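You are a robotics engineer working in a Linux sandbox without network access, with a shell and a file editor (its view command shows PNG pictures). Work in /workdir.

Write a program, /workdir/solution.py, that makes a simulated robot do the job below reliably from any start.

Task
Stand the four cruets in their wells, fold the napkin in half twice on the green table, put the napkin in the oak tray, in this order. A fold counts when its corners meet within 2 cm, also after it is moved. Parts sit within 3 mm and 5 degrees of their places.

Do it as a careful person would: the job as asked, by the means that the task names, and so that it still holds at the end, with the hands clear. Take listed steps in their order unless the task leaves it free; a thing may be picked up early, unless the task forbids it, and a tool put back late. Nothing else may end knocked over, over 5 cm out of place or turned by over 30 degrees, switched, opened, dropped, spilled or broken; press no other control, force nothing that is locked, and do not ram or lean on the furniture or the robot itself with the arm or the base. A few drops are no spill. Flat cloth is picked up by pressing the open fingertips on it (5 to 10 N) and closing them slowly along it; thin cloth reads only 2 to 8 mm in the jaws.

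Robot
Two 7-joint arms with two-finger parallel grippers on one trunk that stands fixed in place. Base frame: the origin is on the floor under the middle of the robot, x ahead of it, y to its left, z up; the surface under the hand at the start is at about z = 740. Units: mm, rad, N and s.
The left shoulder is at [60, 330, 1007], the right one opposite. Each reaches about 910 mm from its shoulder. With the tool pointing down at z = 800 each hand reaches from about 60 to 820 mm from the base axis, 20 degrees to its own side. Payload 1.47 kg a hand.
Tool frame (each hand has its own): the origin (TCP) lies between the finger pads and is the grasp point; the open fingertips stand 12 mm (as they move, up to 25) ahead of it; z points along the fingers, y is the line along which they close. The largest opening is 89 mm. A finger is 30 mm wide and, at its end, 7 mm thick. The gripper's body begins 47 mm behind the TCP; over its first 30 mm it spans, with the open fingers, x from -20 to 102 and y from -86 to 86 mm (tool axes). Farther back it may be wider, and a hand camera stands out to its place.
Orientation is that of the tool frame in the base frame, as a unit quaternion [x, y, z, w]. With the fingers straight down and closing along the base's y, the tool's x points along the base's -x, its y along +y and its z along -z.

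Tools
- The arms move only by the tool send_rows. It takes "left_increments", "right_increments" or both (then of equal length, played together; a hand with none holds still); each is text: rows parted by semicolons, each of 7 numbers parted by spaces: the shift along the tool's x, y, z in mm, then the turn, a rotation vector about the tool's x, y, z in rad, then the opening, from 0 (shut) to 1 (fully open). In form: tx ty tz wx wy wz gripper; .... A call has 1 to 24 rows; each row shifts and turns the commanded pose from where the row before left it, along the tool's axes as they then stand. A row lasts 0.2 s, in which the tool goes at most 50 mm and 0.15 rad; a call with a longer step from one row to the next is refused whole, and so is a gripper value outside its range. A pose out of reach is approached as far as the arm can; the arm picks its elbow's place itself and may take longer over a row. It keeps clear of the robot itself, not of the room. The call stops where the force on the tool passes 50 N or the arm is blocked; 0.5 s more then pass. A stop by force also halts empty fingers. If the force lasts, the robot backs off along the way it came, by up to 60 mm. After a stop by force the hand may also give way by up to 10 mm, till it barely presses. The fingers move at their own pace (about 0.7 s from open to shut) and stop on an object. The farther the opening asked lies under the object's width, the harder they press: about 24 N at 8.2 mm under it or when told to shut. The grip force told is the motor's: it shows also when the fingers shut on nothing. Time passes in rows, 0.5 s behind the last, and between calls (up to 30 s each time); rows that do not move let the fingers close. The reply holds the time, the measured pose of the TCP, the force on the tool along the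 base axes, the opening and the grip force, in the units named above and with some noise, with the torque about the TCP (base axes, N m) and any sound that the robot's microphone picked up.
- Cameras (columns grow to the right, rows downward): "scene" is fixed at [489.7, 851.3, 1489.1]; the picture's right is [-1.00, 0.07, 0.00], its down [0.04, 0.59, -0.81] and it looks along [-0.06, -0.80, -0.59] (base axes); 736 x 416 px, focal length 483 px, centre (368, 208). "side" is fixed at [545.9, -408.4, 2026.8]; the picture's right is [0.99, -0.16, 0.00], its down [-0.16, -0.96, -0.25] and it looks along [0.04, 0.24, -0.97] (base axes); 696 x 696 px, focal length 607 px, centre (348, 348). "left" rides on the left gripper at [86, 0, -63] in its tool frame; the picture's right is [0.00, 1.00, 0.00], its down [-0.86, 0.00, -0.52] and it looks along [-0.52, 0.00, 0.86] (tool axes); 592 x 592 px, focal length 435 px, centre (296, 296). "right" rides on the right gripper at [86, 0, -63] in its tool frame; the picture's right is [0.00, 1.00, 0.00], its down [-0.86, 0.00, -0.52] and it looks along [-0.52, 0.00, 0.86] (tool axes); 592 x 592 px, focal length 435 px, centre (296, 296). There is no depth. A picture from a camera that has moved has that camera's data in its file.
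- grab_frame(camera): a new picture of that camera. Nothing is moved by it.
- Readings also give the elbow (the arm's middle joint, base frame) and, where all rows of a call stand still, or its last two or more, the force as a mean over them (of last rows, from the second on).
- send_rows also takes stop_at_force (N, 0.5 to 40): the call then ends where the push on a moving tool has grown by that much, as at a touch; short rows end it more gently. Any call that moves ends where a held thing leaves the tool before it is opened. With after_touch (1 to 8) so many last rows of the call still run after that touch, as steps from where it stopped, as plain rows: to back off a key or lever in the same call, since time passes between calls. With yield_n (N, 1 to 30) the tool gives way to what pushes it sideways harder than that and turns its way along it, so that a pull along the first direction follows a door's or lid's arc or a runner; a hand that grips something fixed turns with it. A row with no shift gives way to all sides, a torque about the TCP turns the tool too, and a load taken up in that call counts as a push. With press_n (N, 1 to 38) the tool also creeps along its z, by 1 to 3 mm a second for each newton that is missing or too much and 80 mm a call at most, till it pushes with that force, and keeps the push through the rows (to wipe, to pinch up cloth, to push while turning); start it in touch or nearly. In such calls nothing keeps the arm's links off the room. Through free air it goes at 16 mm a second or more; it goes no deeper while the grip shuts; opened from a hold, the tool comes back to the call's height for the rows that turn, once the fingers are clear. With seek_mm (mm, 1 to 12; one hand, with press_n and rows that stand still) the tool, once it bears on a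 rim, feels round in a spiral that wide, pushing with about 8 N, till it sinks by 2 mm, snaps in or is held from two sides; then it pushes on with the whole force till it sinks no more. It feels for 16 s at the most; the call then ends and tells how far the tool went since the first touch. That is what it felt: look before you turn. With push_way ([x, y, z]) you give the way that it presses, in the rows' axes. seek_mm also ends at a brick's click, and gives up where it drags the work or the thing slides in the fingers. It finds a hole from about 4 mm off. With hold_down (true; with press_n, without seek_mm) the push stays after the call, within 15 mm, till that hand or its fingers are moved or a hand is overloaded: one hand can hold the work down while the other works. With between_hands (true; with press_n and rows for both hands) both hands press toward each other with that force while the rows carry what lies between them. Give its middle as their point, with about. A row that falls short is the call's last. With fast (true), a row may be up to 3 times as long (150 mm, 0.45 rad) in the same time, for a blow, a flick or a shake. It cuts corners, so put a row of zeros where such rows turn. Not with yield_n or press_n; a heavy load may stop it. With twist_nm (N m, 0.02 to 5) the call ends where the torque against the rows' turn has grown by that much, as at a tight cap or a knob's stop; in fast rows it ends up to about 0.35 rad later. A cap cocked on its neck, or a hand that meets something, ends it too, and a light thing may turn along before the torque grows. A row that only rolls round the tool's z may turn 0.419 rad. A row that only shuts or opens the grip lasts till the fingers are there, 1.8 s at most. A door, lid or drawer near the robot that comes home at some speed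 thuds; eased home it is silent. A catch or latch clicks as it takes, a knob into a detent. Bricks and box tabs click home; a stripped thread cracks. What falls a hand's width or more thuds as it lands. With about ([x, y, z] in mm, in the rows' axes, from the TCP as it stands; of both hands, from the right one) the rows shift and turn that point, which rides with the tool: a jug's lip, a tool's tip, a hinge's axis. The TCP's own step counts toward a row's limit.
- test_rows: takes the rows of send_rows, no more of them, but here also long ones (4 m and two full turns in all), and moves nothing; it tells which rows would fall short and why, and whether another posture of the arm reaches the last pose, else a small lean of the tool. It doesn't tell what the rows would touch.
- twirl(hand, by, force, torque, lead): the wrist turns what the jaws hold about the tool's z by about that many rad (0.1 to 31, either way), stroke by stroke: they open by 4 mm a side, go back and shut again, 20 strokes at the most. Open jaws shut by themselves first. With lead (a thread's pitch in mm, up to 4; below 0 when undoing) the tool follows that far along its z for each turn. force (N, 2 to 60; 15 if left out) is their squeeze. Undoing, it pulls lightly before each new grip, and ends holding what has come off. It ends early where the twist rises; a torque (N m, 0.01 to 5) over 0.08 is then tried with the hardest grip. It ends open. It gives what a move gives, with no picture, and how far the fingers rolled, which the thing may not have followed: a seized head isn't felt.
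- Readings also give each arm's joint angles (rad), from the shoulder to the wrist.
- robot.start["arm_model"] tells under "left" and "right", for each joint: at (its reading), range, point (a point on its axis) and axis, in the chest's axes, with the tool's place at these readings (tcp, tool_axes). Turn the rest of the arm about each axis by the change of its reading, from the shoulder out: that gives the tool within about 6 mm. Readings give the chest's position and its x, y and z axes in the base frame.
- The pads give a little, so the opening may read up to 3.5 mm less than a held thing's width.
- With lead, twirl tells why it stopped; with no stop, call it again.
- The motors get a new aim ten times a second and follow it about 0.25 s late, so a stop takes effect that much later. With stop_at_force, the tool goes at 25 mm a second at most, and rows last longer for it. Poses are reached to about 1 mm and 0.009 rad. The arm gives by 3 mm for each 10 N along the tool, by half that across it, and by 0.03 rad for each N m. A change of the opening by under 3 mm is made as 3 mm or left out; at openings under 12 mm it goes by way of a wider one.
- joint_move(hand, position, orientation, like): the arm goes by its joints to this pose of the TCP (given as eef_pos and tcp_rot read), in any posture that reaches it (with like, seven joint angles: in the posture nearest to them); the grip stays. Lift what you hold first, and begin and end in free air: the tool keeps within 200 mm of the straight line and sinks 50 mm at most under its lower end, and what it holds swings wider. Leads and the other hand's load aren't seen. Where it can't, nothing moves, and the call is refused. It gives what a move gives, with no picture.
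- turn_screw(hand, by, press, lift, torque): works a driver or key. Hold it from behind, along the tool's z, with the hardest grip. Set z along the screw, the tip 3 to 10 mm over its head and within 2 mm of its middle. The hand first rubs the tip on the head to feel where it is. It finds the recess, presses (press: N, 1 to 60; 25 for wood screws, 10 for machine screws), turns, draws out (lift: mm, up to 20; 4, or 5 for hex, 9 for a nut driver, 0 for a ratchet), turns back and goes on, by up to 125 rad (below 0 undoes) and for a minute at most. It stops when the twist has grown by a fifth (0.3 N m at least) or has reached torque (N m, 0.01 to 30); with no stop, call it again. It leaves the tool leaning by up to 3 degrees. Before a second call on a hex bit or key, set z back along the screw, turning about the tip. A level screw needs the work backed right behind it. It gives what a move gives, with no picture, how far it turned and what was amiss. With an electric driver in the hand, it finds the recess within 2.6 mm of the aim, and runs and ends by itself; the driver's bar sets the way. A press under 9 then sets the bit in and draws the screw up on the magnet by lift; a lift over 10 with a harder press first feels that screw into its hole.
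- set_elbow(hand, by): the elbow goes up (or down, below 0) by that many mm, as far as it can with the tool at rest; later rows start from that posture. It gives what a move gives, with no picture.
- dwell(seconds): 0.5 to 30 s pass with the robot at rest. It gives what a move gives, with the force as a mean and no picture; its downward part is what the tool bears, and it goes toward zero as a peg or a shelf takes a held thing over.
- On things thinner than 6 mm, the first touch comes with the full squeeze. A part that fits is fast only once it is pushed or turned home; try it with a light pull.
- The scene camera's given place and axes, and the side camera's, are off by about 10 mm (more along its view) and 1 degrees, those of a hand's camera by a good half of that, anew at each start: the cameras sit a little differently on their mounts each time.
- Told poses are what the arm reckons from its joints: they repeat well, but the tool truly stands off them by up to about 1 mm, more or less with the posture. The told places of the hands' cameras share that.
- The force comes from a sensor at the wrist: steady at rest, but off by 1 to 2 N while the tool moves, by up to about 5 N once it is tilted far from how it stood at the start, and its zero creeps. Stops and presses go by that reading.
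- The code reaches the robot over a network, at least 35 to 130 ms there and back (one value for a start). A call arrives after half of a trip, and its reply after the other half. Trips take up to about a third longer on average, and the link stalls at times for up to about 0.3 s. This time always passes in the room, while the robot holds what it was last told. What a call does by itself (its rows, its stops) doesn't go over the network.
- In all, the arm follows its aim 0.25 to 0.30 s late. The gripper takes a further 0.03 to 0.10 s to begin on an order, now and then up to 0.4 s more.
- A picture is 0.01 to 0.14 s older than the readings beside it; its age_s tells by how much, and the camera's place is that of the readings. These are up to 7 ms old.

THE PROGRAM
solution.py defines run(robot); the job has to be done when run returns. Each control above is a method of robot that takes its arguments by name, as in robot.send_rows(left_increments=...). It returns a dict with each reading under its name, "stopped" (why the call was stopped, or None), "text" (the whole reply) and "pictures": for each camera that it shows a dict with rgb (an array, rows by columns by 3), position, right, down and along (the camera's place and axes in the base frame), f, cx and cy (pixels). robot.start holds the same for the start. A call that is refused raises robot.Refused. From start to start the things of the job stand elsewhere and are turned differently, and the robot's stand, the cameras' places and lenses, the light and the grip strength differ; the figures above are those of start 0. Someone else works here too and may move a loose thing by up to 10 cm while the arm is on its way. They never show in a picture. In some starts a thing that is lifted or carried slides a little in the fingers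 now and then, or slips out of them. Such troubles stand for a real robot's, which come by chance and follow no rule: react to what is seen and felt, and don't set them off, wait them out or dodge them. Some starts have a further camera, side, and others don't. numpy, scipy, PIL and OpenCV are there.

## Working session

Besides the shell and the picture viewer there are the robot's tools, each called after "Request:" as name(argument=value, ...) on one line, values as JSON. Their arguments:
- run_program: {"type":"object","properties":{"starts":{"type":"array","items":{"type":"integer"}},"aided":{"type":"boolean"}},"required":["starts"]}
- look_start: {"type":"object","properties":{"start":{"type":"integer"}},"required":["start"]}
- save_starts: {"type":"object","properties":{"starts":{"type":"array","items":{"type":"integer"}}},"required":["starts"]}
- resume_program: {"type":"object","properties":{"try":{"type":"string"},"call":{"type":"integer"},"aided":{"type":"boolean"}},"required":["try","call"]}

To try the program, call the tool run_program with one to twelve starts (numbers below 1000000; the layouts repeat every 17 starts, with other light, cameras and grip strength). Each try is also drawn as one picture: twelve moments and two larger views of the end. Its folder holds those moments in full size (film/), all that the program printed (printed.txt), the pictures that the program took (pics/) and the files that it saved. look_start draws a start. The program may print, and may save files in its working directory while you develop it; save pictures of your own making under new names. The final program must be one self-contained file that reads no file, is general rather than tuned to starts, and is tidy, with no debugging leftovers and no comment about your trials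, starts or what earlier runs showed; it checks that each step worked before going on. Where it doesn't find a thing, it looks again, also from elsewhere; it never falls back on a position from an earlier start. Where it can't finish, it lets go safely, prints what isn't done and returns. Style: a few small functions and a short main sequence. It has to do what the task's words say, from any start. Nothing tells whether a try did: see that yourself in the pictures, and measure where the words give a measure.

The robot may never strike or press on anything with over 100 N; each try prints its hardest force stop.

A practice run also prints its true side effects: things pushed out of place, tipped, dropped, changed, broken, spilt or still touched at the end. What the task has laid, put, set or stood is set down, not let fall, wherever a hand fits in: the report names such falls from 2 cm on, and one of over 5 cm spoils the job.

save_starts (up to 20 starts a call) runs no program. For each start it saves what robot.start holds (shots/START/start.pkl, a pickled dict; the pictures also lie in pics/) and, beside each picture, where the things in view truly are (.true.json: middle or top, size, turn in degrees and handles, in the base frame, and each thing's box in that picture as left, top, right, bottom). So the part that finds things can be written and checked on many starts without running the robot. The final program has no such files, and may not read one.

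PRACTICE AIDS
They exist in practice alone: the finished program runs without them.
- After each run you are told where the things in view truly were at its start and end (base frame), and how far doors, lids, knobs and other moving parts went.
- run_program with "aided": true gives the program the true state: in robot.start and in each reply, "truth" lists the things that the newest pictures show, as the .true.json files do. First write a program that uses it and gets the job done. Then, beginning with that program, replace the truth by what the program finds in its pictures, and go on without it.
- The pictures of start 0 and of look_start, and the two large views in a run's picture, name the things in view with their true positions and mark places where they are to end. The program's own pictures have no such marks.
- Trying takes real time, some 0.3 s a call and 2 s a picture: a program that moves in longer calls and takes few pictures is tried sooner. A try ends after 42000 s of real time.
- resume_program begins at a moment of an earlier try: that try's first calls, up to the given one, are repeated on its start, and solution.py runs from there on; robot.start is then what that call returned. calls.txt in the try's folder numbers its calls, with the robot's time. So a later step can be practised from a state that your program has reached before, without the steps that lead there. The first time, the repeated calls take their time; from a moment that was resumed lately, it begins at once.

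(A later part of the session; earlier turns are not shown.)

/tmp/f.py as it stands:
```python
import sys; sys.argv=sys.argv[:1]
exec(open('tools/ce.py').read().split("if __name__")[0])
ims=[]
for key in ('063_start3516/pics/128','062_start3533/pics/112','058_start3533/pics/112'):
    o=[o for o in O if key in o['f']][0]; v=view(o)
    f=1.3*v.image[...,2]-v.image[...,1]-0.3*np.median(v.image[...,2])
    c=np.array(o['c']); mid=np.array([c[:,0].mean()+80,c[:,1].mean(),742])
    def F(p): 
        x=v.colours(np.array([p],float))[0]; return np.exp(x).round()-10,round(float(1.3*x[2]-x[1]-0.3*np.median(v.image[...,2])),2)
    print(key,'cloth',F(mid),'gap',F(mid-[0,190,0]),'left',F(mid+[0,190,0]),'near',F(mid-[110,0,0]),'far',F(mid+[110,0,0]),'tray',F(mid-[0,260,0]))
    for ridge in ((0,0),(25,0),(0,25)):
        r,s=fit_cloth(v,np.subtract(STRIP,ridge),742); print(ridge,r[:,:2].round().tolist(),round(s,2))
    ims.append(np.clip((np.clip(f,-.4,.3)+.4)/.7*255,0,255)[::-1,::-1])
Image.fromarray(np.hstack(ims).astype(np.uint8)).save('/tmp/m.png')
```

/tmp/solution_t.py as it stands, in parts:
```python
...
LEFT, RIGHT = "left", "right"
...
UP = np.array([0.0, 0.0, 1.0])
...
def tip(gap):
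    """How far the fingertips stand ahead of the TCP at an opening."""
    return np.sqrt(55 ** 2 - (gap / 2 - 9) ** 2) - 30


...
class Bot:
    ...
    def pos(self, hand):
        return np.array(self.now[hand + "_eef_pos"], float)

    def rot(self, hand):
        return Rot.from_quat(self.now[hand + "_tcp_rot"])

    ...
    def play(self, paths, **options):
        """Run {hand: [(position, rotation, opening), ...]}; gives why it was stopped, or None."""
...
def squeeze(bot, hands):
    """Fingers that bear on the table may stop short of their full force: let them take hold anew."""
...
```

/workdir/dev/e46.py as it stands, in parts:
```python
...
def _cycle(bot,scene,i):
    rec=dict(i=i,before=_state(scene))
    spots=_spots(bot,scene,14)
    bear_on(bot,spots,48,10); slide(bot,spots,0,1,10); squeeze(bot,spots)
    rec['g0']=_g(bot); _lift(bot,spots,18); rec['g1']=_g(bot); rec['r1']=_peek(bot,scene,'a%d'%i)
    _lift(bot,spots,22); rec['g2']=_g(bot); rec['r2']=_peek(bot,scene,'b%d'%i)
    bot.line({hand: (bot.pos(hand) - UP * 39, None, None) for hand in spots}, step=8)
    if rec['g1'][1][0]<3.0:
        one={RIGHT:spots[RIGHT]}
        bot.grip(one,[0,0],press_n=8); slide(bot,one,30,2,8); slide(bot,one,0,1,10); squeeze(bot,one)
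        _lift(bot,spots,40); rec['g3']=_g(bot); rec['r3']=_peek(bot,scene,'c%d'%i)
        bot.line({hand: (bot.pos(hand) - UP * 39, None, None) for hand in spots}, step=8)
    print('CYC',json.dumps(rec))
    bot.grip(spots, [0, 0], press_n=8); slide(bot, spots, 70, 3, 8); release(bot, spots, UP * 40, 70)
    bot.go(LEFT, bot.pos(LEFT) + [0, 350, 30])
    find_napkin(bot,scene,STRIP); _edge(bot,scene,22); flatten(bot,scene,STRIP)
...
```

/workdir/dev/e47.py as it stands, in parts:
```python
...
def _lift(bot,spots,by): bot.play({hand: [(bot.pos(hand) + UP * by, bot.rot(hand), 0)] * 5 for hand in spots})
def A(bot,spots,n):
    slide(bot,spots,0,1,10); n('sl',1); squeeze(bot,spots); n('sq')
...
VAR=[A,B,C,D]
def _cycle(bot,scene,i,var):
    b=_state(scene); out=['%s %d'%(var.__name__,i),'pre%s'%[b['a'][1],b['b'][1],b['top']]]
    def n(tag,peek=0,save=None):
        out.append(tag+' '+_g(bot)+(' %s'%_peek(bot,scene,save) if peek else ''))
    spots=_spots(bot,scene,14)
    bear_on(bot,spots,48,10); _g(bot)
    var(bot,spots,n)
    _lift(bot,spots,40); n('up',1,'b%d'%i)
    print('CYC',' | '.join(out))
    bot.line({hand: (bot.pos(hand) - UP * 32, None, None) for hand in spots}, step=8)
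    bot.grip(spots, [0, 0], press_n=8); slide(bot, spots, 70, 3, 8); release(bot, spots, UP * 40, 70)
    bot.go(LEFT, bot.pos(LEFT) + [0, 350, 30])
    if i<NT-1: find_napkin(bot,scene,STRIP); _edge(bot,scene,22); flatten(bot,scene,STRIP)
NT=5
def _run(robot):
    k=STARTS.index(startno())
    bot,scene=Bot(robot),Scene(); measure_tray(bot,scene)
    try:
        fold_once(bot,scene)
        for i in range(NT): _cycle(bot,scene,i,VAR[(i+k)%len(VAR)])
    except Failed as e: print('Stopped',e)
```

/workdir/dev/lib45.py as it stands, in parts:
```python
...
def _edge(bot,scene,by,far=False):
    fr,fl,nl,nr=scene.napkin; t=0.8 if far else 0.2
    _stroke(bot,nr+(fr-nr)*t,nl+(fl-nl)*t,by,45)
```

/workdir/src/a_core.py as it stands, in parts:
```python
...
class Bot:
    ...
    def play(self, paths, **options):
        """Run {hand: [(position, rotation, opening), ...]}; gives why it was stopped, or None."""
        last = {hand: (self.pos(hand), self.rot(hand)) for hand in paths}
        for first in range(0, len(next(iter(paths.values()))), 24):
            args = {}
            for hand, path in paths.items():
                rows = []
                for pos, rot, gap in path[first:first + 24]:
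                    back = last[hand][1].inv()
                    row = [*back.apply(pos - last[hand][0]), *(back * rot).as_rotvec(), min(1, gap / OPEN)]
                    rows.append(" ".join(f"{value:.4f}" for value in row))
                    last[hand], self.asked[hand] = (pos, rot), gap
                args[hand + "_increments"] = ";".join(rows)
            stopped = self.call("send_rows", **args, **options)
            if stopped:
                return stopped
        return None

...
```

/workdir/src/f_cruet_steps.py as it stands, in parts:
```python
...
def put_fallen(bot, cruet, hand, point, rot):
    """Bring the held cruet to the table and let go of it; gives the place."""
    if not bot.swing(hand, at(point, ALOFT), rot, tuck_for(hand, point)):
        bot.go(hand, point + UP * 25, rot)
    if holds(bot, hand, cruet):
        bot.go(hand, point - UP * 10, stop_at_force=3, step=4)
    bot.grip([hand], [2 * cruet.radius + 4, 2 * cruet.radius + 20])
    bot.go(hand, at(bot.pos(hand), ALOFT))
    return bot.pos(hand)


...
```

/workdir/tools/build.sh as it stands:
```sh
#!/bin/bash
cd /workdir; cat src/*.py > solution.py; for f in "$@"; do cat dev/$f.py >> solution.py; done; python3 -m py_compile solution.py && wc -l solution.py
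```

Request:
run_program(starts=[3516,3518,3521,3523,3527,3540,3525,3528,3530,3533,3535,3538], aided=true)

```text
start 3516: the program ran to its end; ended at 401 s after 256 calls; force stops 0; side effects: none; picture: runs/088_start3516/film.png
truly, at the start (base frame, mm): salt shaker middle [550.0, 281.0, 771.0], turned -129.0 degrees; pepper shaker middle [653.0, 342.0, 773.0], turned 91.0 degrees; vinegar cruet middle [408.0, 330.0, 785.0], turned 124.0 degrees; oil cruet middle [737.0, 279.0, 785.0], turned -90.0 degrees; napkin middle [521.0, 6.0, 741.0], its own corners [[701.0, -150.0, 741.0], [675.0, 186.0, 741.0], [341.0, 160.0, 741.0], [363.0, -170.0, 741.0]], 100% lying open; green table top [695.0, -33.0, 740.0], turned 90.0 degrees; oak tray top [474.0, -330.0, 748.0], turned 90.0 degrees; oak tray middle [510.0, -330.0, 752.0], turned -90.0 degrees
truly, at the end (base frame, mm): salt shaker middle [550.0, 281.0, 771.0], turned -129.0 degrees; pepper shaker middle [653.0, 342.0, 773.0], turned 91.0 degrees; vinegar cruet middle [408.0, 330.0, 785.0], turned 124.0 degrees; oil cruet middle [737.0, 279.0, 785.0], turned -90.0 degrees; napkin middle [492.0, 15.0, 742.0], its own corners [[408.0, -141.0, 741.0], [403.0, 163.0, 741.0], [410.0, 175.0, 741.0], [409.0, -141.0, 742.0]], 49% lying open; green table top [695.0, -33.0, 740.0], turned 90.0 degrees; oak tray top [474.0, -330.0, 748.0], turned 90.0 degrees; oak tray middle [510.0, -330.0, 752.0], turned -90.0 degrees

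start 3518: the program ran to its end; ended at 415 s after 276 calls; force stops 0; side effects: none; picture: runs/088_start3518/film.png
truly, at the start (base frame, mm): salt shaker middle [389.0, 217.0, 771.0], turned 177.0 degrees; pepper shaker middle [458.0, 300.0, 773.0], turned -67.0 degrees; vinegar cruet middle [601.0, 383.0, 785.0], turned -100.0 degrees; oil cruet middle [683.0, 265.0, 785.0], turned 56.0 degrees; napkin middle [578.0, 68.0, 742.0], its own corners [[768.0, -73.0, 741.0], [723.0, 249.0, 741.0], [390.0, 204.0, 740.0], [432.0, -116.0, 741.0]], 98% lying open; green table top [745.0, -33.0, 740.0], turned 90.0 degrees; oak tray top [524.0, -330.0, 748.0], turned 90.0 degrees; oak tray middle [560.0, -330.0, 752.0], turned -90.0 degrees
truly, at the end (base frame, mm): salt shaker middle [389.0, 217.0, 771.0], turned 177.0 degrees; pepper shaker middle [458.0, 300.0, 773.0], turned -67.0 degrees; vinegar cruet middle [601.0, 383.0, 785.0], turned -100.0 degrees; oil cruet middle [683.0, 265.0, 785.0], turned 56.0 degrees; napkin middle [493.0, -9.0, 742.0], its own corners [[400.0, -154.0, 741.0], [412.0, 149.0, 741.0], [414.0, 143.0, 742.0], [405.0, -170.0, 741.0]], 49% lying open; green table top [745.0, -33.0, 740.0], turned 90.0 degrees; oak tray top [524.0, -330.0, 748.0], turned 90.0 degrees; oak tray middle [560.0, -330.0, 752.0], turned -90.0 degrees

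start 3521: the program ran to its end; ended at 402 s after 255 calls; force stops 0; side effects: none; picture: runs/088_start3521/film.png
truly, at the start (base frame, mm): salt shaker middle [296.0, 328.0, 771.0], turned -48.0 degrees; pepper shaker middle [296.0, 390.0, 773.0], turned -177.0 degrees; vinegar cruet middle [480.0, 376.0, 785.0], turned 64.0 degrees; oil cruet middle [706.0, 302.0, 785.0], turned 84.0 degrees; napkin middle [445.0, 82.0, 741.0], its own corners [[636.0, -60.0, 741.0], [586.0, 273.0, 741.0], [254.0, 222.0, 741.0], [300.0, -105.0, 741.0]], 100% lying open; green table top [595.0, 17.0, 740.0], turned 90.0 degrees; oak tray top [374.0, -280.0, 748.0], turned 90.0 degrees; oak tray middle [410.0, -280.0, 752.0], turned -90.0 degrees
truly, at the end (base frame, mm): salt shaker middle [296.0, 328.0, 771.0], turned -48.0 degrees; pepper shaker middle [296.0, 390.0, 773.0], turned -177.0 degrees; vinegar cruet middle [480.0, 376.0, 785.0], turned 64.0 degrees; oil cruet middle [706.0, 302.0, 785.0], turned 84.0 degrees; napkin middle [498.0, 46.0, 742.0], its own corners [[420.0, -116.0, 741.0], [417.0, 215.0, 741.0], [399.0, 189.0, 741.0], [422.0, -116.0, 742.0]], 51% lying open; green table top [595.0, 17.0, 740.0], turned 90.0 degrees; oak tray top [374.0, -280.0, 748.0], turned 90.0 degrees; oak tray middle [410.0, -280.0, 752.0], turned -90.0 degrees; tray leaflet middle [816.0, -183.0, 873.0], turned -99.0 degrees

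start 3523: the program ran to its end; ended at 408 s after 256 calls; force stops 0; side effects: none; picture: runs/088_start3523/film.png
truly, at the start (base frame, mm): salt shaker middle [575.0, 254.0, 771.0], turned 114.0 degrees; pepper shaker middle [456.0, 369.0, 773.0], turned 58.0 degrees; vinegar cruet middle [427.0, 229.0, 785.0], turned -125.0 degrees; oil cruet middle [605.0, 356.0, 785.0], turned -62.0 degrees; napkin middle [563.0, 6.0, 741.0], its own corners [[766.0, -120.0, 741.0], [689.0, 205.0, 741.0], [362.0, 130.0, 741.0], [435.0, -193.0, 741.0]], 100% lying open; green table top [745.0, -33.0, 740.0], turned 90.0 degrees; oak tray top [524.0, -330.0, 748.0], turned 90.0 degrees; oak tray middle [560.0, -330.0, 752.0], turned -90.0 degrees
truly, at the end (base frame, mm): salt shaker middle [575.0, 254.0, 771.0], turned 114.0 degrees; pepper shaker middle [456.0, 369.0, 773.0], turned 58.0 degrees; vinegar cruet middle [427.0, 229.0, 785.0], turned -125.0 degrees; oil cruet middle [605.0, 356.0, 785.0], turned -62.0 degrees; napkin middle [497.0, -19.0, 742.0], its own corners [[406.0, -171.0, 741.0], [443.0, 160.0, 741.0], [414.0, 137.0, 741.0], [409.0, -186.0, 741.0]], 51% lying open; green table top [745.0, -33.0, 740.0], turned 90.0 degrees; oak tray top [524.0, -330.0, 748.0], turned 90.0 degrees; oak tray middle [560.0, -330.0, 752.0], turned -90.0 degrees

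start 3527: the program ran to its end; ended at 391 s after 255 calls; force stops 0; side effects: none; picture: runs/088_start3527/film.png
truly, at the start (base frame, mm): salt shaker middle [315.0, 330.0, 771.0], turned -113.0 degrees; pepper shaker middle [484.0, 406.0, 773.0], turned 5.0 degrees; vinegar cruet middle [437.0, 273.0, 785.0], turned 61.0 degrees; oil cruet middle [549.0, 380.0, 785.0], turned -164.0 degrees; napkin middle [428.0, 4.0, 741.0], its own corners [[613.0, -146.0, 741.0], [577.0, 188.0, 741.0], [243.0, 152.0, 741.0], [275.0, -177.0, 741.0]], 100% lying open; green table top [595.0, -33.0, 740.0], turned 90.0 degrees; oak tray middle [410.0, -330.0, 752.0], turned -90.0 degrees; tray leaflet middle [802.0, -276.0, 873.0], turned -79.0 degrees
truly, at the end (base frame, mm): salt shaker middle [315.0, 330.0, 771.0], turned -113.0 degrees; pepper shaker middle [484.0, 406.0, 773.0], turned 5.0 degrees; vinegar cruet middle [437.0, 273.0, 785.0], turned 61.0 degrees; oil cruet middle [549.0, 380.0, 785.0], turned -164.0 degrees; napkin middle [503.0, -11.0, 741.0], its own corners [[482.0, -195.0, 741.0], [373.0, 120.0, 741.0], [373.0, 118.0, 741.0], [482.0, -193.0, 742.0]], 51% lying open; green table top [595.0, -33.0, 740.0], turned 90.0 degrees; oak tray top [374.0, -330.0, 748.0], turned 90.0 degrees; oak tray middle [410.0, -330.0, 752.0], turned -90.0 degrees; tray leaflet middle [802.0, -276.0, 873.0], turned -79.0 degrees

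start 3540: the program ran to its end; ended at 410 s after 259 calls; force stops 0; side effects: none; picture: runs/088_start3540/film.png
truly, at the start (base frame, mm): salt shaker middle [575.0, 254.0, 771.0], turned 114.0 degrees; pepper shaker middle [456.0, 369.0, 773.0], turned 58.0 degrees; vinegar cruet middle [427.0, 229.0, 785.0], turned -125.0 degrees; oil cruet middle [605.0, 356.0, 785.0], turned -62.0 degrees; napkin middle [563.0, 6.0, 741.0], its own corners [[766.0, -120.0, 741.0], [689.0, 205.0, 741.0], [362.0, 130.0, 741.0], [435.0, -193.0, 741.0]], 100% lying open; green table top [745.0, -33.0, 740.0], turned 90.0 degrees; oak tray top [524.0, -330.0, 748.0], turned 90.0 degrees; oak tray middle [560.0, -330.0, 752.0], turned -90.0 degrees
truly, at the end (base frame, mm): salt shaker middle [575.0, 254.0, 771.0], turned 114.0 degrees; pepper shaker middle [456.0, 369.0, 773.0], turned 58.0 degrees; vinegar cruet middle [427.0, 229.0, 785.0], turned -125.0 degrees; oil cruet middle [605.0, 356.0, 785.0], turned -62.0 degrees; napkin middle [517.0, -40.0, 741.0], its own corners [[431.0, -205.0, 741.0], [444.0, 127.0, 741.0], [443.0, 125.0, 741.0], [433.0, -205.0, 742.0]], 51% lying open; green table top [745.0, -33.0, 740.0], turned 90.0 degrees; oak tray top [524.0, -330.0, 748.0], turned 90.0 degrees; oak tray middle [560.0, -330.0, 752.0], turned -90.0 degrees

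start 3525: the program ran to its end; ended at 400 s after 256 calls; force stops 0; side effects: none; picture: runs/088_start3525/film.png
truly, at the start (base frame, mm): salt shaker middle [663.0, 227.0, 771.0], turned 57.0 degrees; pepper shaker middle [487.0, 255.0, 773.0], turned 172.0 degrees; vinegar cruet middle [361.0, 366.0, 785.0], turned -7.0 degrees; oil cruet middle [251.0, 401.0, 785.0], turned -129.0 degrees; napkin middle [408.0, 55.0, 741.0], its own corners [[592.0, -96.0, 741.0], [558.0, 238.0, 741.0], [224.0, 204.0, 741.0], [254.0, -125.0, 741.0]], 100% lying open; green table top [595.0, -33.0, 740.0], turned 90.0 degrees; oak tray top [374.0, -330.0, 748.0], turned 90.0 degrees; oak tray middle [410.0, -330.0, 752.0], turned -90.0 degrees; tray leaflet middle [780.0, -297.0, 873.0], turned -95.0 degrees
truly, at the end (base frame, mm): salt shaker middle [663.0, 227.0, 771.0], turned 57.0 degrees; pepper shaker middle [487.0, 255.0, 773.0], turned 172.0 degrees; vinegar cruet middle [361.0, 366.0, 785.0], turned -7.0 degrees; oil cruet middle [251.0, 401.0, 785.0], turned -129.0 degrees; napkin middle [508.0, -15.0, 741.0], its own corners [[449.0, -191.0, 741.0], [408.0, 141.0, 741.0], [407.0, 138.0, 741.0], [449.0, -191.0, 742.0]], 51% lying open; green table top [595.0, -33.0, 740.0], turned 90.0 degrees; oak tray top [374.0, -330.0, 748.0], turned 90.0 degrees; oak tray middle [410.0, -330.0, 752.0], turned -90.0 degrees; tray leaflet middle [780.0, -297.0, 873.0], turned -95.0 degrees

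start 3528: the program ran to its end; ended at 404 s after 255 calls; force stops 0; side effects: none; picture: runs/088_start3528/film.png
truly, at the start (base frame, mm): salt shaker middle [593.0, 268.0, 771.0], turned 111.0 degrees; pepper shaker middle [343.0, 316.0, 773.0], turned -168.0 degrees; vinegar cruet middle [490.0, 387.0, 785.0], turned 0.0 degrees; oil cruet middle [766.0, 340.0, 785.0], turned -51.0 degrees; napkin middle [447.0, 63.0, 741.0], its own corners [[642.0, -75.0, 741.0], [583.0, 256.0, 741.0], [254.0, 198.0, 741.0], [307.0, -129.0, 741.0]], 100% lying open; green table top [645.0, -33.0, 740.0], turned 90.0 degrees; oak tray top [424.0, -330.0, 748.0], turned 90.0 degrees; oak tray middle [460.0, -330.0, 752.0], turned -90.0 degrees
truly, at the end (base frame, mm): salt shaker middle [593.0, 268.0, 771.0], turned 111.0 degrees; pepper shaker middle [343.0, 316.0, 773.0], turned -168.0 degrees; vinegar cruet middle [490.0, 387.0, 785.0], turned 0.0 degrees; oil cruet middle [766.0, 340.0, 785.0], turned -51.0 degrees; napkin middle [507.0, -4.0, 741.0], its own corners [[413.0, -163.0, 741.0], [439.0, 168.0, 741.0], [439.0, 167.0, 742.0], [412.0, -159.0, 742.0]], 51% lying open; green table top [645.0, -33.0, 740.0], turned 90.0 degrees; oak tray top [424.0, -330.0, 748.0], turned 90.0 degrees; oak tray middle [460.0, -330.0, 752.0], turned -90.0 degrees; tray leaflet middle [850.0, -193.0, 873.0], turned -98.0 degrees

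start 3530: the program ran to its end; ended at 412 s after 255 calls; force stops 0; side effects: none; picture: runs/088_start3530/film.png
truly, at the start (base frame, mm): salt shaker middle [424.0, 228.0, 771.0], turned 151.0 degrees; pepper shaker middle [724.0, 218.0, 773.0], turned 13.0 degrees; vinegar cruet middle [520.0, 232.0, 785.0], turned 95.0 degrees; oil cruet middle [713.0, 292.0, 785.0], turned -131.0 degrees; napkin middle [518.0, 11.0, 741.0], its own corners [[707.0, -134.0, 741.0], [661.0, 200.0, 741.0], [329.0, 154.0, 741.0], [371.0, -174.0, 741.0]], 100% lying open; green table top [695.0, -33.0, 740.0], turned 90.0 degrees; oak tray top [474.0, -330.0, 748.0], turned 90.0 degrees; oak tray middle [510.0, -330.0, 752.0], turned -90.0 degrees
truly, at the end (base frame, mm): salt shaker middle [424.0, 228.0, 771.0], turned 151.0 degrees; pepper shaker middle [724.0, 218.0, 773.0], turned 13.0 degrees; vinegar cruet middle [520.0, 232.0, 785.0], turned 95.0 degrees; oil cruet middle [713.0, 292.0, 785.0], turned -131.0 degrees; napkin middle [506.0, 1.0, 741.0], its own corners [[447.0, -175.0, 741.0], [406.0, 157.0, 741.0], [405.0, 154.0, 741.0], [446.0, -174.0, 742.0]], 51% lying open; green table top [695.0, -33.0, 740.0], turned 90.0 degrees; oak tray top [474.0, -330.0, 748.0], turned 90.0 degrees; oak tray middle [510.0, -330.0, 752.0], turned -90.0 degrees

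start 3533: the program ran to its end; ended at 399 s after 255 calls; force stops 0; side effects: none; picture: runs/088_start3533/film.png
truly, at the start (base frame, mm): salt shaker middle [550.0, 281.0, 771.0], turned -129.0 degrees; pepper shaker middle [653.0, 342.0, 773.0], turned 91.0 degrees; vinegar cruet middle [408.0, 330.0, 785.0], turned 124.0 degrees; oil cruet middle [737.0, 279.0, 785.0], turned -90.0 degrees; napkin middle [521.0, 6.0, 741.0], its own corners [[701.0, -150.0, 741.0], [675.0, 186.0, 741.0], [341.0, 160.0, 741.0], [363.0, -170.0, 741.0]], 100% lying open; green table top [695.0, -33.0, 740.0], turned 90.0 degrees; oak tray top [474.0, -330.0, 748.0], turned 90.0 degrees; oak tray middle [510.0, -330.0, 752.0], turned -90.0 degrees; tray leaflet middle [841.0, -302.0, 873.0], turned -93.0 degrees
truly, at the end (base frame, mm): salt shaker middle [550.0, 281.0, 771.0], turned -129.0 degrees; pepper shaker middle [653.0, 342.0, 773.0], turned 91.0 degrees; vinegar cruet middle [408.0, 330.0, 785.0], turned 124.0 degrees; oil cruet middle [737.0, 279.0, 785.0], turned -90.0 degrees; napkin middle [499.0, 25.0, 741.0], its own corners [[439.0, -152.0, 741.0], [401.0, 178.0, 741.0], [401.0, 173.0, 741.0], [437.0, -150.0, 741.0]], 51% lying open; green table top [695.0, -33.0, 740.0], turned 90.0 degrees; oak tray top [474.0, -330.0, 748.0], turned 90.0 degrees; oak tray middle [510.0, -330.0, 752.0], turned -90.0 degrees

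start 3535: the program ran to its end; ended at 417 s after 268 calls; force stops 0; side effects: none; picture: runs/088_start3535/film.png
truly, at the start (base frame, mm): salt shaker middle [389.0, 217.0, 771.0], turned 177.0 degrees; pepper shaker middle [458.0, 300.0, 773.0], turned -67.0 degrees; vinegar cruet middle [601.0, 382.0, 785.0], turned -100.0 degrees; oil cruet middle [683.0, 264.0, 785.0], turned 56.0 degrees; napkin middle [578.0, 68.0, 742.0], its own corners [[768.0, -73.0, 741.0], [723.0, 249.0, 741.0], [390.0, 204.0, 740.0], [432.0, -116.0, 741.0]], 98% lying open; green table top [745.0, -33.0, 740.0], turned 90.0 degrees; oak tray top [524.0, -330.0, 748.0], turned 90.0 degrees; oak tray middle [560.0, -330.0, 752.0], turned -90.0 degrees
truly, at the end (base frame, mm): salt shaker middle [389.0, 217.0, 771.0], turned 177.0 degrees; pepper shaker middle [458.0, 300.0, 773.0], turned -67.0 degrees; vinegar cruet middle [601.0, 382.0, 785.0], turned -100.0 degrees; oil cruet middle [683.0, 265.0, 785.0], turned 56.0 degrees; napkin middle [511.0, -10.0, 742.0], its own corners [[441.0, -175.0, 741.0], [419.0, 146.0, 741.0], [408.0, 128.0, 741.0], [445.0, -182.0, 741.0]], 50% lying open; green table top [745.0, -33.0, 740.0], turned 90.0 degrees; oak tray top [524.0, -330.0, 748.0], turned 90.0 degrees; oak tray middle [560.0, -330.0, 752.0], turned -90.0 degrees

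start 3538: the program ran to its end; ended at 142 s after 88 calls; force stops 1, the hardest at 61 N; side effects: tt napkin is still touched; picture: runs/088_start3538/film.png
truly, at the start (base frame, mm): salt shaker middle [296.0, 328.0, 771.0], turned -48.0 degrees; pepper shaker middle [296.0, 390.0, 773.0], turned -177.0 degrees; vinegar cruet middle [480.0, 376.0, 785.0], turned 64.0 degrees; oil cruet middle [706.0, 302.0, 785.0], turned 84.0 degrees; napkin middle [445.0, 82.0, 741.0], its own corners [[636.0, -60.0, 741.0], [586.0, 273.0, 741.0], [254.0, 222.0, 741.0], [300.0, -105.0, 741.0]], 100% lying open; green table top [595.0, 17.0, 740.0], turned 90.0 degrees; oak tray top [374.0, -280.0, 748.0], turned 90.0 degrees; oak tray middle [410.0, -280.0, 752.0], turned -90.0 degrees
truly, at the end (base frame, mm): salt shaker middle [296.0, 328.0, 771.0], turned -48.0 degrees; pepper shaker middle [296.0, 390.0, 773.0], turned -177.0 degrees; vinegar cruet middle [480.0, 376.0, 785.0], turned 64.0 degrees; oil cruet middle [706.0, 302.0, 785.0], turned 84.0 degrees; napkin middle [441.0, 75.0, 803.0], its own corners [[403.0, -106.0, 741.0], [406.0, 226.0, 741.0], [410.0, 258.0, 922.0], [403.0, -87.0, 918.0]], 29% lying open; green table top [595.0, 17.0, 740.0], turned 90.0 degrees; oak tray top [374.0, -280.0, 748.0], turned 90.0 degrees; oak tray middle [410.0, -280.0, 752.0], turned -90.0 degrees; tray leaflet middle [816.0, -183.0, 873.0], turned -99.0 degrees
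```

```bash
cd /workdir; for d in runs/088_*; do grep CYC $d/log.txt | sed "s/^CYC //; s/$/ ${d#*start}/; s/, / /g"; done | sort | cut -c1-200; tail -5 runs/088_start3538/log.txt | cut -c1-250; tail -8 runs/088_start3538/all.txt | sed -E 's/ el \[[^]]*\] q \[[^]]*\]//g; s/send_rows//' | cut -c1-190
```

```text
A 0 | pre[-1 1 3] | sl 1.2s 8.1@2 4.5@10 [150 149 150 148] | sq 20.1s 2.8@27 3.6@27 | up 1.6s 2.8@27 3.6@27 [140 141 142 138] 3530
A 0 | pre[-2 0 3] | sl 1.5s 3.6@6 6.1@10 [149 154 154 147] | sq 2.7s 2.9@20 4.3@20 | up 1.6s 2.9@21 4.3@21 [140 141 141 138] 3527
A 0 | pre[-2 0 4] | sl 1.6s 5.2@6 5.5@14 [149 153 154 147] | sq 7.5s 3.3@20 4.4@20 | up 1.7s 3.3@20 4.4@20 [140 143 143 138] 3516
A 1 | pre[-1 0 5] | sl 1.7s 4.3@7 6.5@5 [144 143 128 142] | sq 7.9s 2.7@21 4.1@22 | up 1.6s 2.7@22 4.1@21 [140 138 119 137] 3523
A 1 | pre[0 0 5] | sl 1.5s 4.1@9 5.4@8 [147 151 150 146] | sq 8.3s 2.7@28 3.7@28 | up 1.6s 2.7@27 3.7@27 [137 140 139 136] 3528
A 2 | pre[-1 1 5] | sl 1.5s 4.8@8 5.5@6 [148 154 152 147] | sq 13.6s 2.8@20 3.9@21 | up 1.9s 2.8@20 3.9@21 [140 142 140 139] 3521
A 2 | pre[1 2 10] | sl 1.6s 4.3@14 5.7@13 [145 147 125 146] | sq 7.4s 2.7@28 4.1@27 | up 1.6s 2.7@28 4.1@27 [138 138 112 138] 3535
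A 2 | pre[1 2 7] | sl 1.6s 3.9@6 5.7@10 [147 155 153 146] | sq 8.4s 2.9@28 3.6@27 | up 1.7s 2.9@28 3.6@28 [139 140 138 139] 3525
A 3 | pre[-1 0 6] | sl 2.0s 3.6@7 5.3@6 [150 149 148 148] | sq 2.2s 2.6@28 4.0@27 | up 1.6s 2.6@27 4.0@27 [141 141 140 139] 3533
A 3 | pre[0 2 8] | sl 1.6s 3.5@6 5.1@10 [148 151 149 147] | sq 7.4s 3.2@16 3.8@20 | up 1.6s 3.2@16 3.8@21 [139 139 137 138] 3540
A 3 | pre[17 21 17] | sl 1.1s 10.8@1 10.8@3 [138 162 137 153] | sq 20.6s 3.2@15 2.1@18 | up 1.6s 3.2@16 2.1@17 [126 164 120 138] 3518
A 4 | pre[0 1 6] | sl 1.2s 5.3@6 5.9@4 [145 146 144 143] | sq 7.2s 2.8@28 3.9@27 | up 2.4s 2.8@27 3.9@27 [138 140 136 137] 3530
A 4 | pre[0 2 5] | sl 1.5s 4.7@6 4.7@12 [147 152 150 146] | sq 7.7s 2.9@20 4.3@20 | up 1.5s 2.9@20 4.0@20 [141 141 139 139] 3527
A 4 | pre[2 1 4] | sl 1.2s 5.2@4 5.5@9 [146 153 151 146] | sq 9.0s 3.3@21 3.0@20 | up 1.6s 3.3@21 3.0@20 [138 139 138 137] 3516
B 0 | pre[-1 0 4] | sl 1.6s 3.3@7 5.0@10 [147 145 144 137] | up 1.7s 3.3@6 4.0@27 [140 139 138 134] 3533
B 0 | pre[-2 -1 4] | sl 1.6s 8.0@1 5.8@10 [148 154 155 146] | up 1.7s 2.9@21 3.8@20 [139 137 139 137] 3540
B 0 | pre[4 6 10] | sl 1.5s 3.6@6 4.4@5 [141 157 143 144] | up 1.7s 3.2@6 2.9@1 [137 146 134 138] 3518
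B 1 | pre[-1 0 5] | sl 1.5s 4.1@6 5.2@6 [144 147 145 143] | up 1.8s 4.1@6 4.1@21 [137 138 136 136] 3516
B 1 | pre[-2 -1 4] | sl 1.6s 3.9@11 3.9@9 [150 144 143 148] | up 2.4s 3.6@10 3.6@8 [139 136 129 137] 3530
B 1 | pre[0 1 5] | sl 1.2s 5.8@8 6.8@11 [145 154 152 144] | up 1.7s 3.2@21 4.3@5 [138 137 135 137] 3527
B 2 | pre[0 0 5] | sl 1.6s 4.4@11 4.8@13 [142 146 146 136] | up 2.4s 2.7@27 3.7@27 [137 137 136 132] 3528
B 2 | pre[7 10 18] | sl 1.3s 4.1@5 6.5@13 [139 156 140 144] | up 1.8s 4.1@4 2.7@6 [133 140 113 138] 3523
B 3 | pre[0 2 6] | sl 1.4s 3.9@10 5.3@8 [142 139 140 129] | up 1.8s 3.2@20 3.9@20 [130 137 136 113] 3521
B 3 | pre[1 2 7] | sl 1.7s 3.9@8 3.9@27 [146 153 151 146] | up 1.7s 3.6@8 3.6@28 [139 137 135 138] 3525
B 3 | pre[9 15 18] | sl 1.6s 4.3@10 3.2@4 [144 151 124 148] | up 1.7s 2.7@27 2.4@3 [134 145 115 138] 3535
B 4 | pre[0 1 7] | sl 1.8s 3.6@10 3.3@13 [150 141 134 147] | up 1.8s 3.6@10 2.6@13 [138 134 127 135] 3533
B 4 | pre[0 2 9] | sl 1.5s 4.8@10 5.1@10 [147 146 144 148] | up 1.8s 2.9@20 2.9@20 [136 139 136 136] 3540
B 4 | pre[25 28 17] | sl 1.3s 3.2@10 6.1@5 [129 166 132 151] | up 1.6s 2.9@21 2.1@21 [130 160 116 147] 3518
C 0 | pre[-1 0 3] | sl 1.2s 5.7@6 6.0@6 [144 147 146 143] | sh 5.9s 2.9@28 6.0@5 | up 1.6s 2.9@28 5.7@5 [141 138 137 139] 3525
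C 0 | pre[-1 0 3] | sl 1.7s 3.9@12 6.0@5 [144 148 146 142] | sh 6.0s 3.9@12 6.0@4 | up 1.9s 3.2@20 3.9@21 [138 137 136 136] 3521
C 0 | pre[4 5 20] | sl 1.6s 4.9@6 4.1@2 [142 158 151 143] | sh 1.3s 3.2@28 1.9@27 | up 1.7s 2.7@27 1.9@27 [137 152 142 136] 3535
C 1 | pre[-1 0 4] | sl 1.6s 5.0@13 5.3@8 [149 150 150 148] | sh 1.3s 2.6@28 4.0@27 | up 1.6s 2.6@27 4.0@27 [141 138 137 139] 3533
C 1 | pre[0 0 8] | sl 1.8s 5.8@3 2.9@10 [147 149 148 146] | sh 5.9s 6.1@3 2.9@21 | up 1.7s 2.9@21 2.9@20 [137 137 137 136] 3540
C 1 | pre[8 6 4] | sl 1.5s 4.4@8 8.7@10 [141 151 143 146] | sh 1.0s 2.9@21 3.2@22 | up 1.6s 2.9@21 3.2@21 [133 137 114 138] 3518
C 2 | pre[-1 1 5] | sl 1.3s 5.9@2 9.2@5 [143 145 144 135] | sh 5.9s 5.9@3 6.3@8 | up 1.6s 5.5@2 4.4@21 [131 136 136 117] 3516
C 2 | pre[0 1 4] | sl 1.6s 3.1@20 6.4@5 [146 149 146 147] | sh 5.9s 2.8@27 6.4@4 | up 1.7s 2.8@27 5.9@4 [139 139 136 139] 3530
C 2 | pre[1 3 5] | sl 1.7s 5.0@4 3.6@13 [147 153 151 147] | sh 5.8s 5.0@3 3.6@12 | up 1.6s 4.3@2 4.0@13 [138 138 135 137] 3527
C 3 | pre[-2 -1 5] | sl 1.5s 5.1@9 5.4@7 [144 145 145 141] | sh 1.3s 2.7@27 4.1@28 | up 1.6s 2.4@27 4.1@28 [137 134 134 134] 3528
C 3 | pre[12 14 18] | sl 1.2s 4.9@1 6.8@9 [135 160 138 145] | sh 5.9s 2.7@22 6.8@9 | up 2.5s 2.7@21 1.9@22 [131 154 124 138] 3523
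C 4 | pre[-1 1 15] | sl 1.1s 15.2@1 16.8@3 [135 149 143 135] | sh 6.0s 2.8@21 6.0@8 | up 1.7s 2.8@20 3.7@2 [117 142 121 115] 3521
C 4 | pre[1 2 7] | sl 1.5s 6.0@4 6.0@9 [147 149 147 146] | sh 6.0s 6.0@4 6.0@9 | up 1.6s 2.9@27 4.4@27 [135 137 134 135] 3525
C 4 | pre[12 19 17] | sl 1.8s 4.1@5 5.1@19 [136 159 134 148] | sh 5.9s 4.1@5 5.1@19 | up 1.6s 4.1@5 2.4@11 [131 145 119 140] 3535
D 0 | pre[-1 0 4] | sl 1.3s 4.1@11 5.1@10 [150 152 152 148] | op 2.4s 9.2@0 9.5@0 | sh 1.6s 2.7@28 3.7@27 | up 1.6s 2.7@28 3.7@28 [141 140 141 139] 3528
D 0 | pre[-2 -1 3] | sl 1.8s 1.5@27 4.0@28 [150 153 153 148] | op 2.0s 5.5@0 7.7@0 | sh 1.0s 1.5@27 4.0@24 | up 1.5s 1.5@27 4.0@24 [142 141 141 140] 3538
D 0 | pre[-2 -2 4] | sl 1.9s 4.1@6 5.9@5 [145 146 147 141] | op 3.1s 8.4@0 10.8@0 | sh 1.7s 3.5@14 4.1@21 | up 1.6s 3.2@14 4.1@21 [141 139 140 138] 3523
D 1 | pre[-1 0 5] | sl 1.3s 3.7@7 6.4@7 [149 153 151 147] | op 1.7s 9.2@0 11.3@0 | sh 1.5s 2.8@20 4.8@13 | up 1.7s 2.8@20 4.8@13 [140 142 141 139] 3521
D 1 | pre[-1 0 5] | sl 1.7s 3.1@27 3.9@27 [144 147 145 140] | op 1.9s 7.5@0 8.1@0 | sh 1.1s 2.9@20 4.4@21 | up 1.6s 2.9@20 4.4@21 [140 140 138 136] 3525
D 1 | pre[2 0 11] | sl 1.8s 2.7@28 3.5@28 [144 147 143 142] | op 3.1s 7.6@0 6.8@0 | sh 1.0s 3.2@22 3.5@26 | up 1.6s 2.7@22 3.5@27 [140 140 136 137] 3535
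D 2 | pre[-1 1 6] | sl 1.6s 4.0@11 5.0@8 [149 149 148 146] | op 6.5s 7.3@0 9.6@0 | sh 1.5s 2.6@22 3.6@28 | up 1.6s 2.6@23 3.6@28 [139 140 139 137] 3533
D 2 | pre[-1 1 7] | sl 1.5s 3.8@5 3.8@3 [147 149 148 147] | op 1.6s 9.3@0 9.0@0 | sh 1.7s 3.2@21 2.9@21 | up 1.6s 3.2@20 2.9@20 [138 139 138 136] 3540
D 2 | pre[10 14 14] | sl 1.7s 3.6@7 2.1@22 [150 154 122 150] | op 2.4s 9.1@0 6.8@0 | sh 1.0s 3.2@22 2.1@19 | up 1.6s 3.2@21 2.1@19 [142 151 120 141] 3518
D 3 | pre[0 1 5] | sl 1.4s 3.6@11 5.6@12 [149 153 152 148] | op 7.0s 8.1@0 10.1@0 | sh 1.4s 3.1@20 3.9@28 | up 1.6s 3.1@20 3.9@28 [138 142 140 138] 3530
D 3 | pre[1 1 5] | sl 1.3s 5.0@8 4.7@8 [146 149 145 145] | op 2.3s 10.1@0 10.1@0 | sh 1.6s 2.9@20 3.6@21 | up 1.5s 2.9@20 3.6@20 [138 139 137 137] 3527
D 3 | pre[4 0 17] | sl 1.9s 3.3@21 12.6@19 [125 147 144 130] | op 1.9s 8.5@0 17.8@0 | sh 1.6s 3.7@13 12.6@19 | up 1.6s 3.7@13 12.6@19 [118 141 138 121] 3516
D 4 | pre[-1 0 5] | sl 1.0s 10.5@0 13.9@2 [146 150 150 142] | op 1.7s 15.3@0 18.7@0 | sh 6.3s 4.4@6 4.1@21 | up 1.6s 4.4@6 4.1@21 [139 140 140 135] 3528
D 4 | pre[17 20 17] | sl 1.6s 3.5@10 4.3@13 [132 162 126 147] | op 6.6s 8.1@0 8.9@0 | sh 1.6s 3.2@15 3.2@21 | up 1.6s 3.2@15 3.2@21 [116 157 118 131] 3523
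CYC D 0 | pre[-2, -1, 3] | sl 1.8s 1.5@27 4.0@28 [150, 153, 153, 148] | op 2.0s 5.5@0 7.7@0 | sh 1.0s 1.5@27 4.0@24 | up 1.5s 1.5@27 4.0@24 [142, 141, 141, 140]
74 t123 spot_cloth [[607, -105], [569, 204], [425, 213], [423, -126]] [311. 144. 339. 184.] 0.82 TRUE pairs 1 9 all 336 top 767 [[438, -124], [434, 206], [427, 212], [438, -123]]
  # 86 142.4 ['find_napkin'] ['stopped (left hand): the force on the tool passed its limit at 61 N (the readings are from after the stop); th'] ST=stopped (left hand): the force on the tool passed its limit 
Stopped the left arm met something on its way
END real 220 t 142.4 TRUE pairs 1 9 all 336 top 767 [[438, -124], [434, 206], [427, 212], [438, -123]]
79 133.5 ['bear_on']  l [455.6, 166.3, 805.7] F [-0.1, -0.3, 0.2] gap 24.0 0.2 r [458.3, -76.1, 805.9] F [-0.3, 0.0, 0.1] gap 23.5 0.1
80 134.7 ['bear_on']  l [455.0, 166.8, 769.0] F [0.2, -0.4, -0.1] gap 24.0 0.0 r [459.8, -76.5, 768.8] F [-0.2, 0.0, 0.0] gap 23.5 0.0
81 135.8 ['bear_on']  l [455.6, 166.4, 767.0] F [-1.3, 0.2, 6.3] gap 24.4 0.8 r [460.5, -76.1, 766.9] F [-0.9, -0.6, 5.4] gap 24.0 0.2
82 138.0 []  l [455.8, 183.3, 766.9] F [-0.3, -7.1, 4.5] gap 24.0 0.2 r [460.5, -92.9, 766.9] F [-0.5, 6.6, 3.3] gap 23.5 0.0
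83 138.8 ['release']  l [454.0, 183.6, 767.8] F [0.5, -7.3, -0.3] gap 24.0 0.0 r [459.7, -93.3, 767.5] F [-0.3, 7.3, 0.2] gap 23.5 0.1
84 139.8 ['release']  l [454.0, 183.4, 807.7] F [0.3, -7.9, -0.3] gap 24.0 0.0 r [460.1, -93.8, 807.9] F [-0.3, 7.4, 0.0] gap 23.5 0.1
85 141.2 ['release']  l [455.6, 184.5, 914.3] F [0.2, -5.9, -0.4] gap 88.9 0.1 r [460.0, -93.8, 914.6] F [-0.6, 6.0, -0.2] gap 88.4 0.0
86 142.4 ['find_napkin'] joint_move l [471.8, 229.7, 937.2] F [-0.3, -9.8, -0.6] gap 88.9 0.2
```

```bash
cd /workdir && cat > /tmp/m88.py <<'E'
import glob, json, re
from PIL import Image, ImageDraw
want=[('3523',0),('3523',1),('3523',2),('3535',1),('3535',2),('3535',0),('3518',0),('3518',1),('3530',1),('3533',4),('3540',2),('3516',4)]
tiles=[]
for s,i in want:
    d='/workdir/runs/088_start'+s
    l=[l for l in open(d+'/log.txt') if l.startswith('CYC')][i]
    im=Image.open(d+'/pk_b%d_right.png'%i).crop((0,170,592,560)).resize((440,290)); dr=ImageDraw.Draw(im); dr.text((2,2),s+' '+l[4:8]+l.split('|')[-1],fill=(255,255,0)); tiles.append(im)
for s in ('3521','3528','3525','3516'):
    im=Image.open('/workdir/runs/087_start%s/pk_a0_right.png'%s).crop((0,170,592,560)).resize((440,290)); ImageDraw.Draw(im).text((2,2),'087 '+s,fill=(255,255,0)); tiles.append(im)
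C=4; im=Image.new('RGB',(440*C,290*4))
for i,t in enumerate(tiles): im.paste(t,(440*(i%C),290*(i//C)))
im.save('/tmp/m88.png')
E
python3 /tmp/m88.py
```

```text
(no output)
```

View /tmp/m88.png

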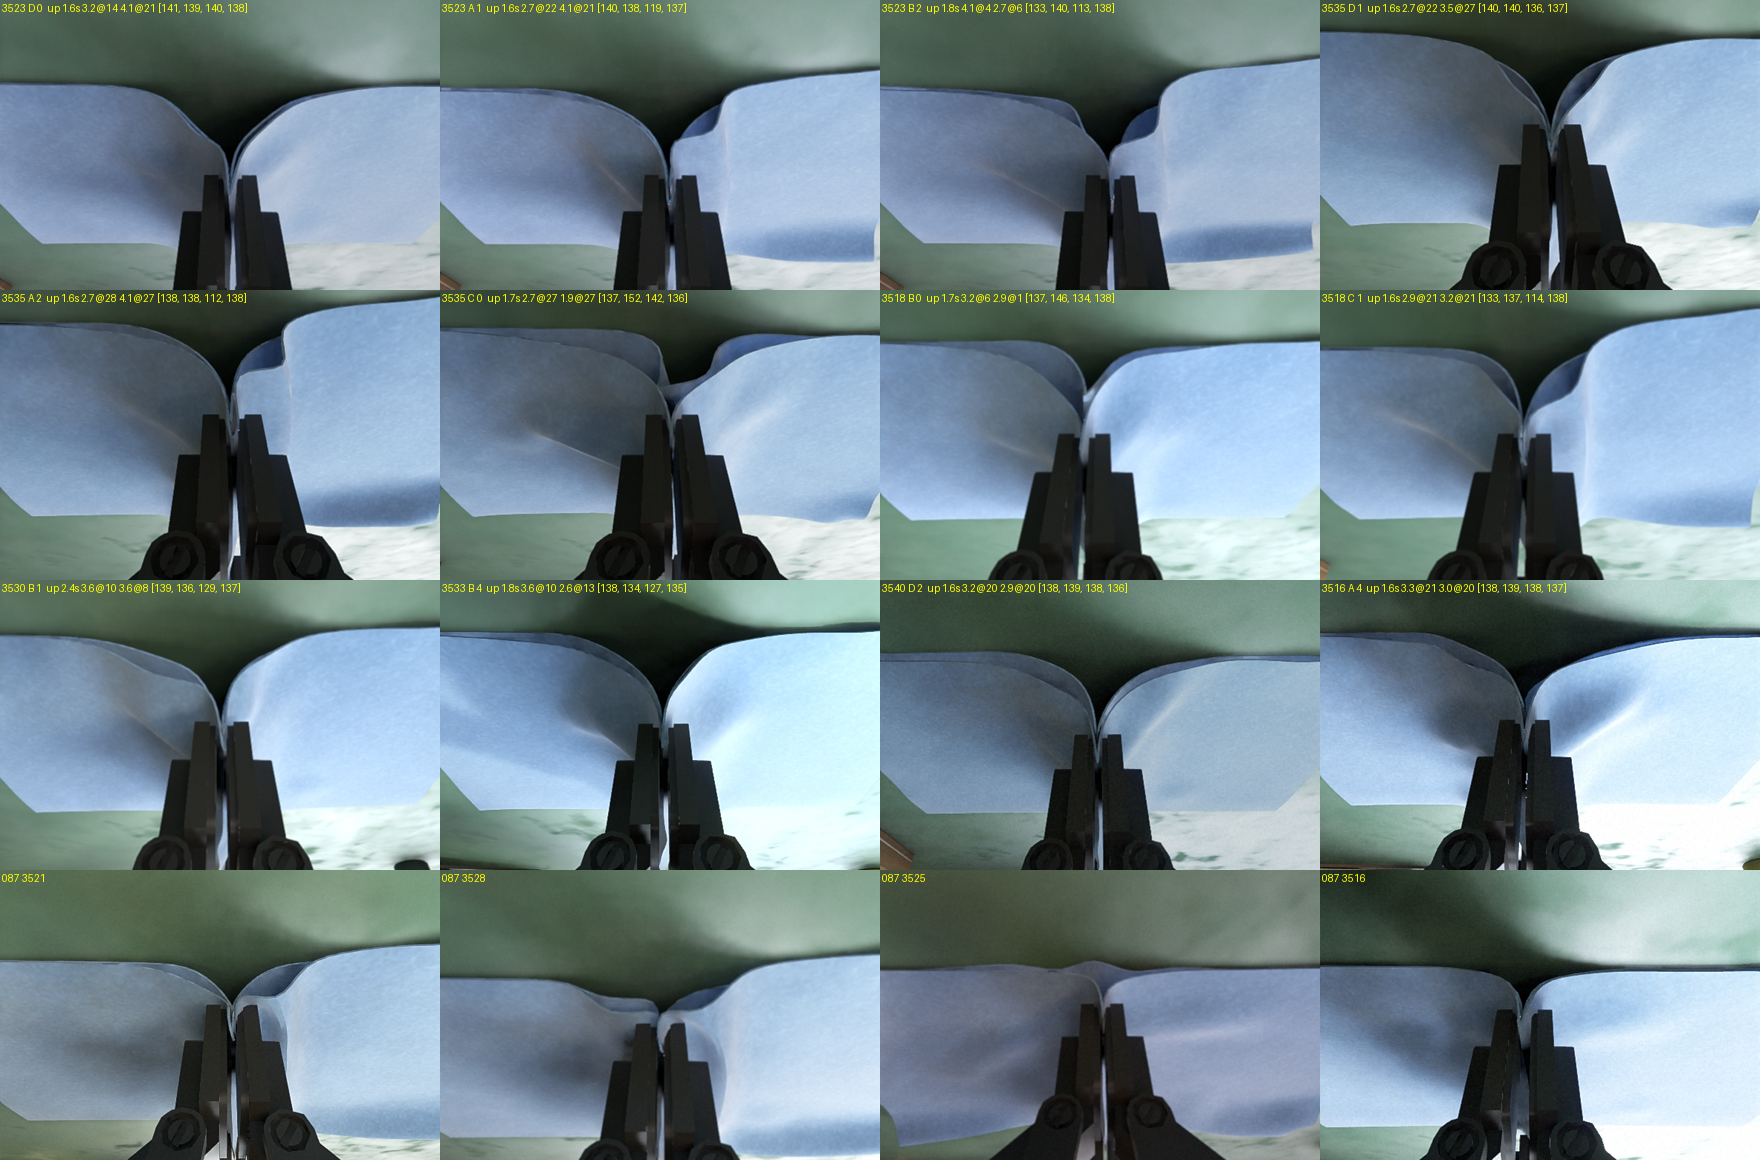

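```bash
cd /workdir && python3 - <<'E'
s=open('dev/e47.py').read()
a=s.index('def A('); b=s.index('def _cycle')
s=s[:a]+'''def _slide(bot,spots,gaps,force=10):
    def shift(hand,gap): return spots[hand][1].apply([0,0,tip(bot.asked[hand])-tip(gap)])
    bot.play({h:[(bot.pos(h)+shift(h,g)+[0.1*(-1)**r,0,0],bot.rot(h),g) for r,g in enumerate(gaps[h])] for h in spots},press_n=force)
def _var(name,L,R):
    def f(bot,spots,n):
        _slide(bot,spots,{LEFT:L,RIGHT:R}); n('sl',1); squeeze(bot,spots); n('sq')
    f.__name__=name; return f
VAR=[_var('L3',[0]*5,[48,48,48,0,0]),_var('L1',[0]*3,[48,0,0]),_var('S8',[*np.linspace(48,0,9)[1:],0,0],[*np.linspace(48,0,9),0])]
LAST=_var('R3',[48,48,48,0,0],[0]*5)
'''+s[b:]
s=s.replace("VAR[(i+k)%len(VAR)])","VAR[(i+k)%len(VAR)] if i<NT-1 else LAST)").replace("_lift(bot,spots,40)","_lift(bot,spots,18)").replace("- UP * 32","- UP * 10").replace("_edge(bot,scene,22)","_edge(bot,scene,12)")
s=s.replace("'pre%s'%[b['a'][1],b['b'][1],b['top']]","'pre%s'%[*b['a'],*b['b'],b['top']]")
open('dev/e48.py','w').write(s)
E
tools/build.sh log lib45 e48
```

```text
1399 solution.py
```

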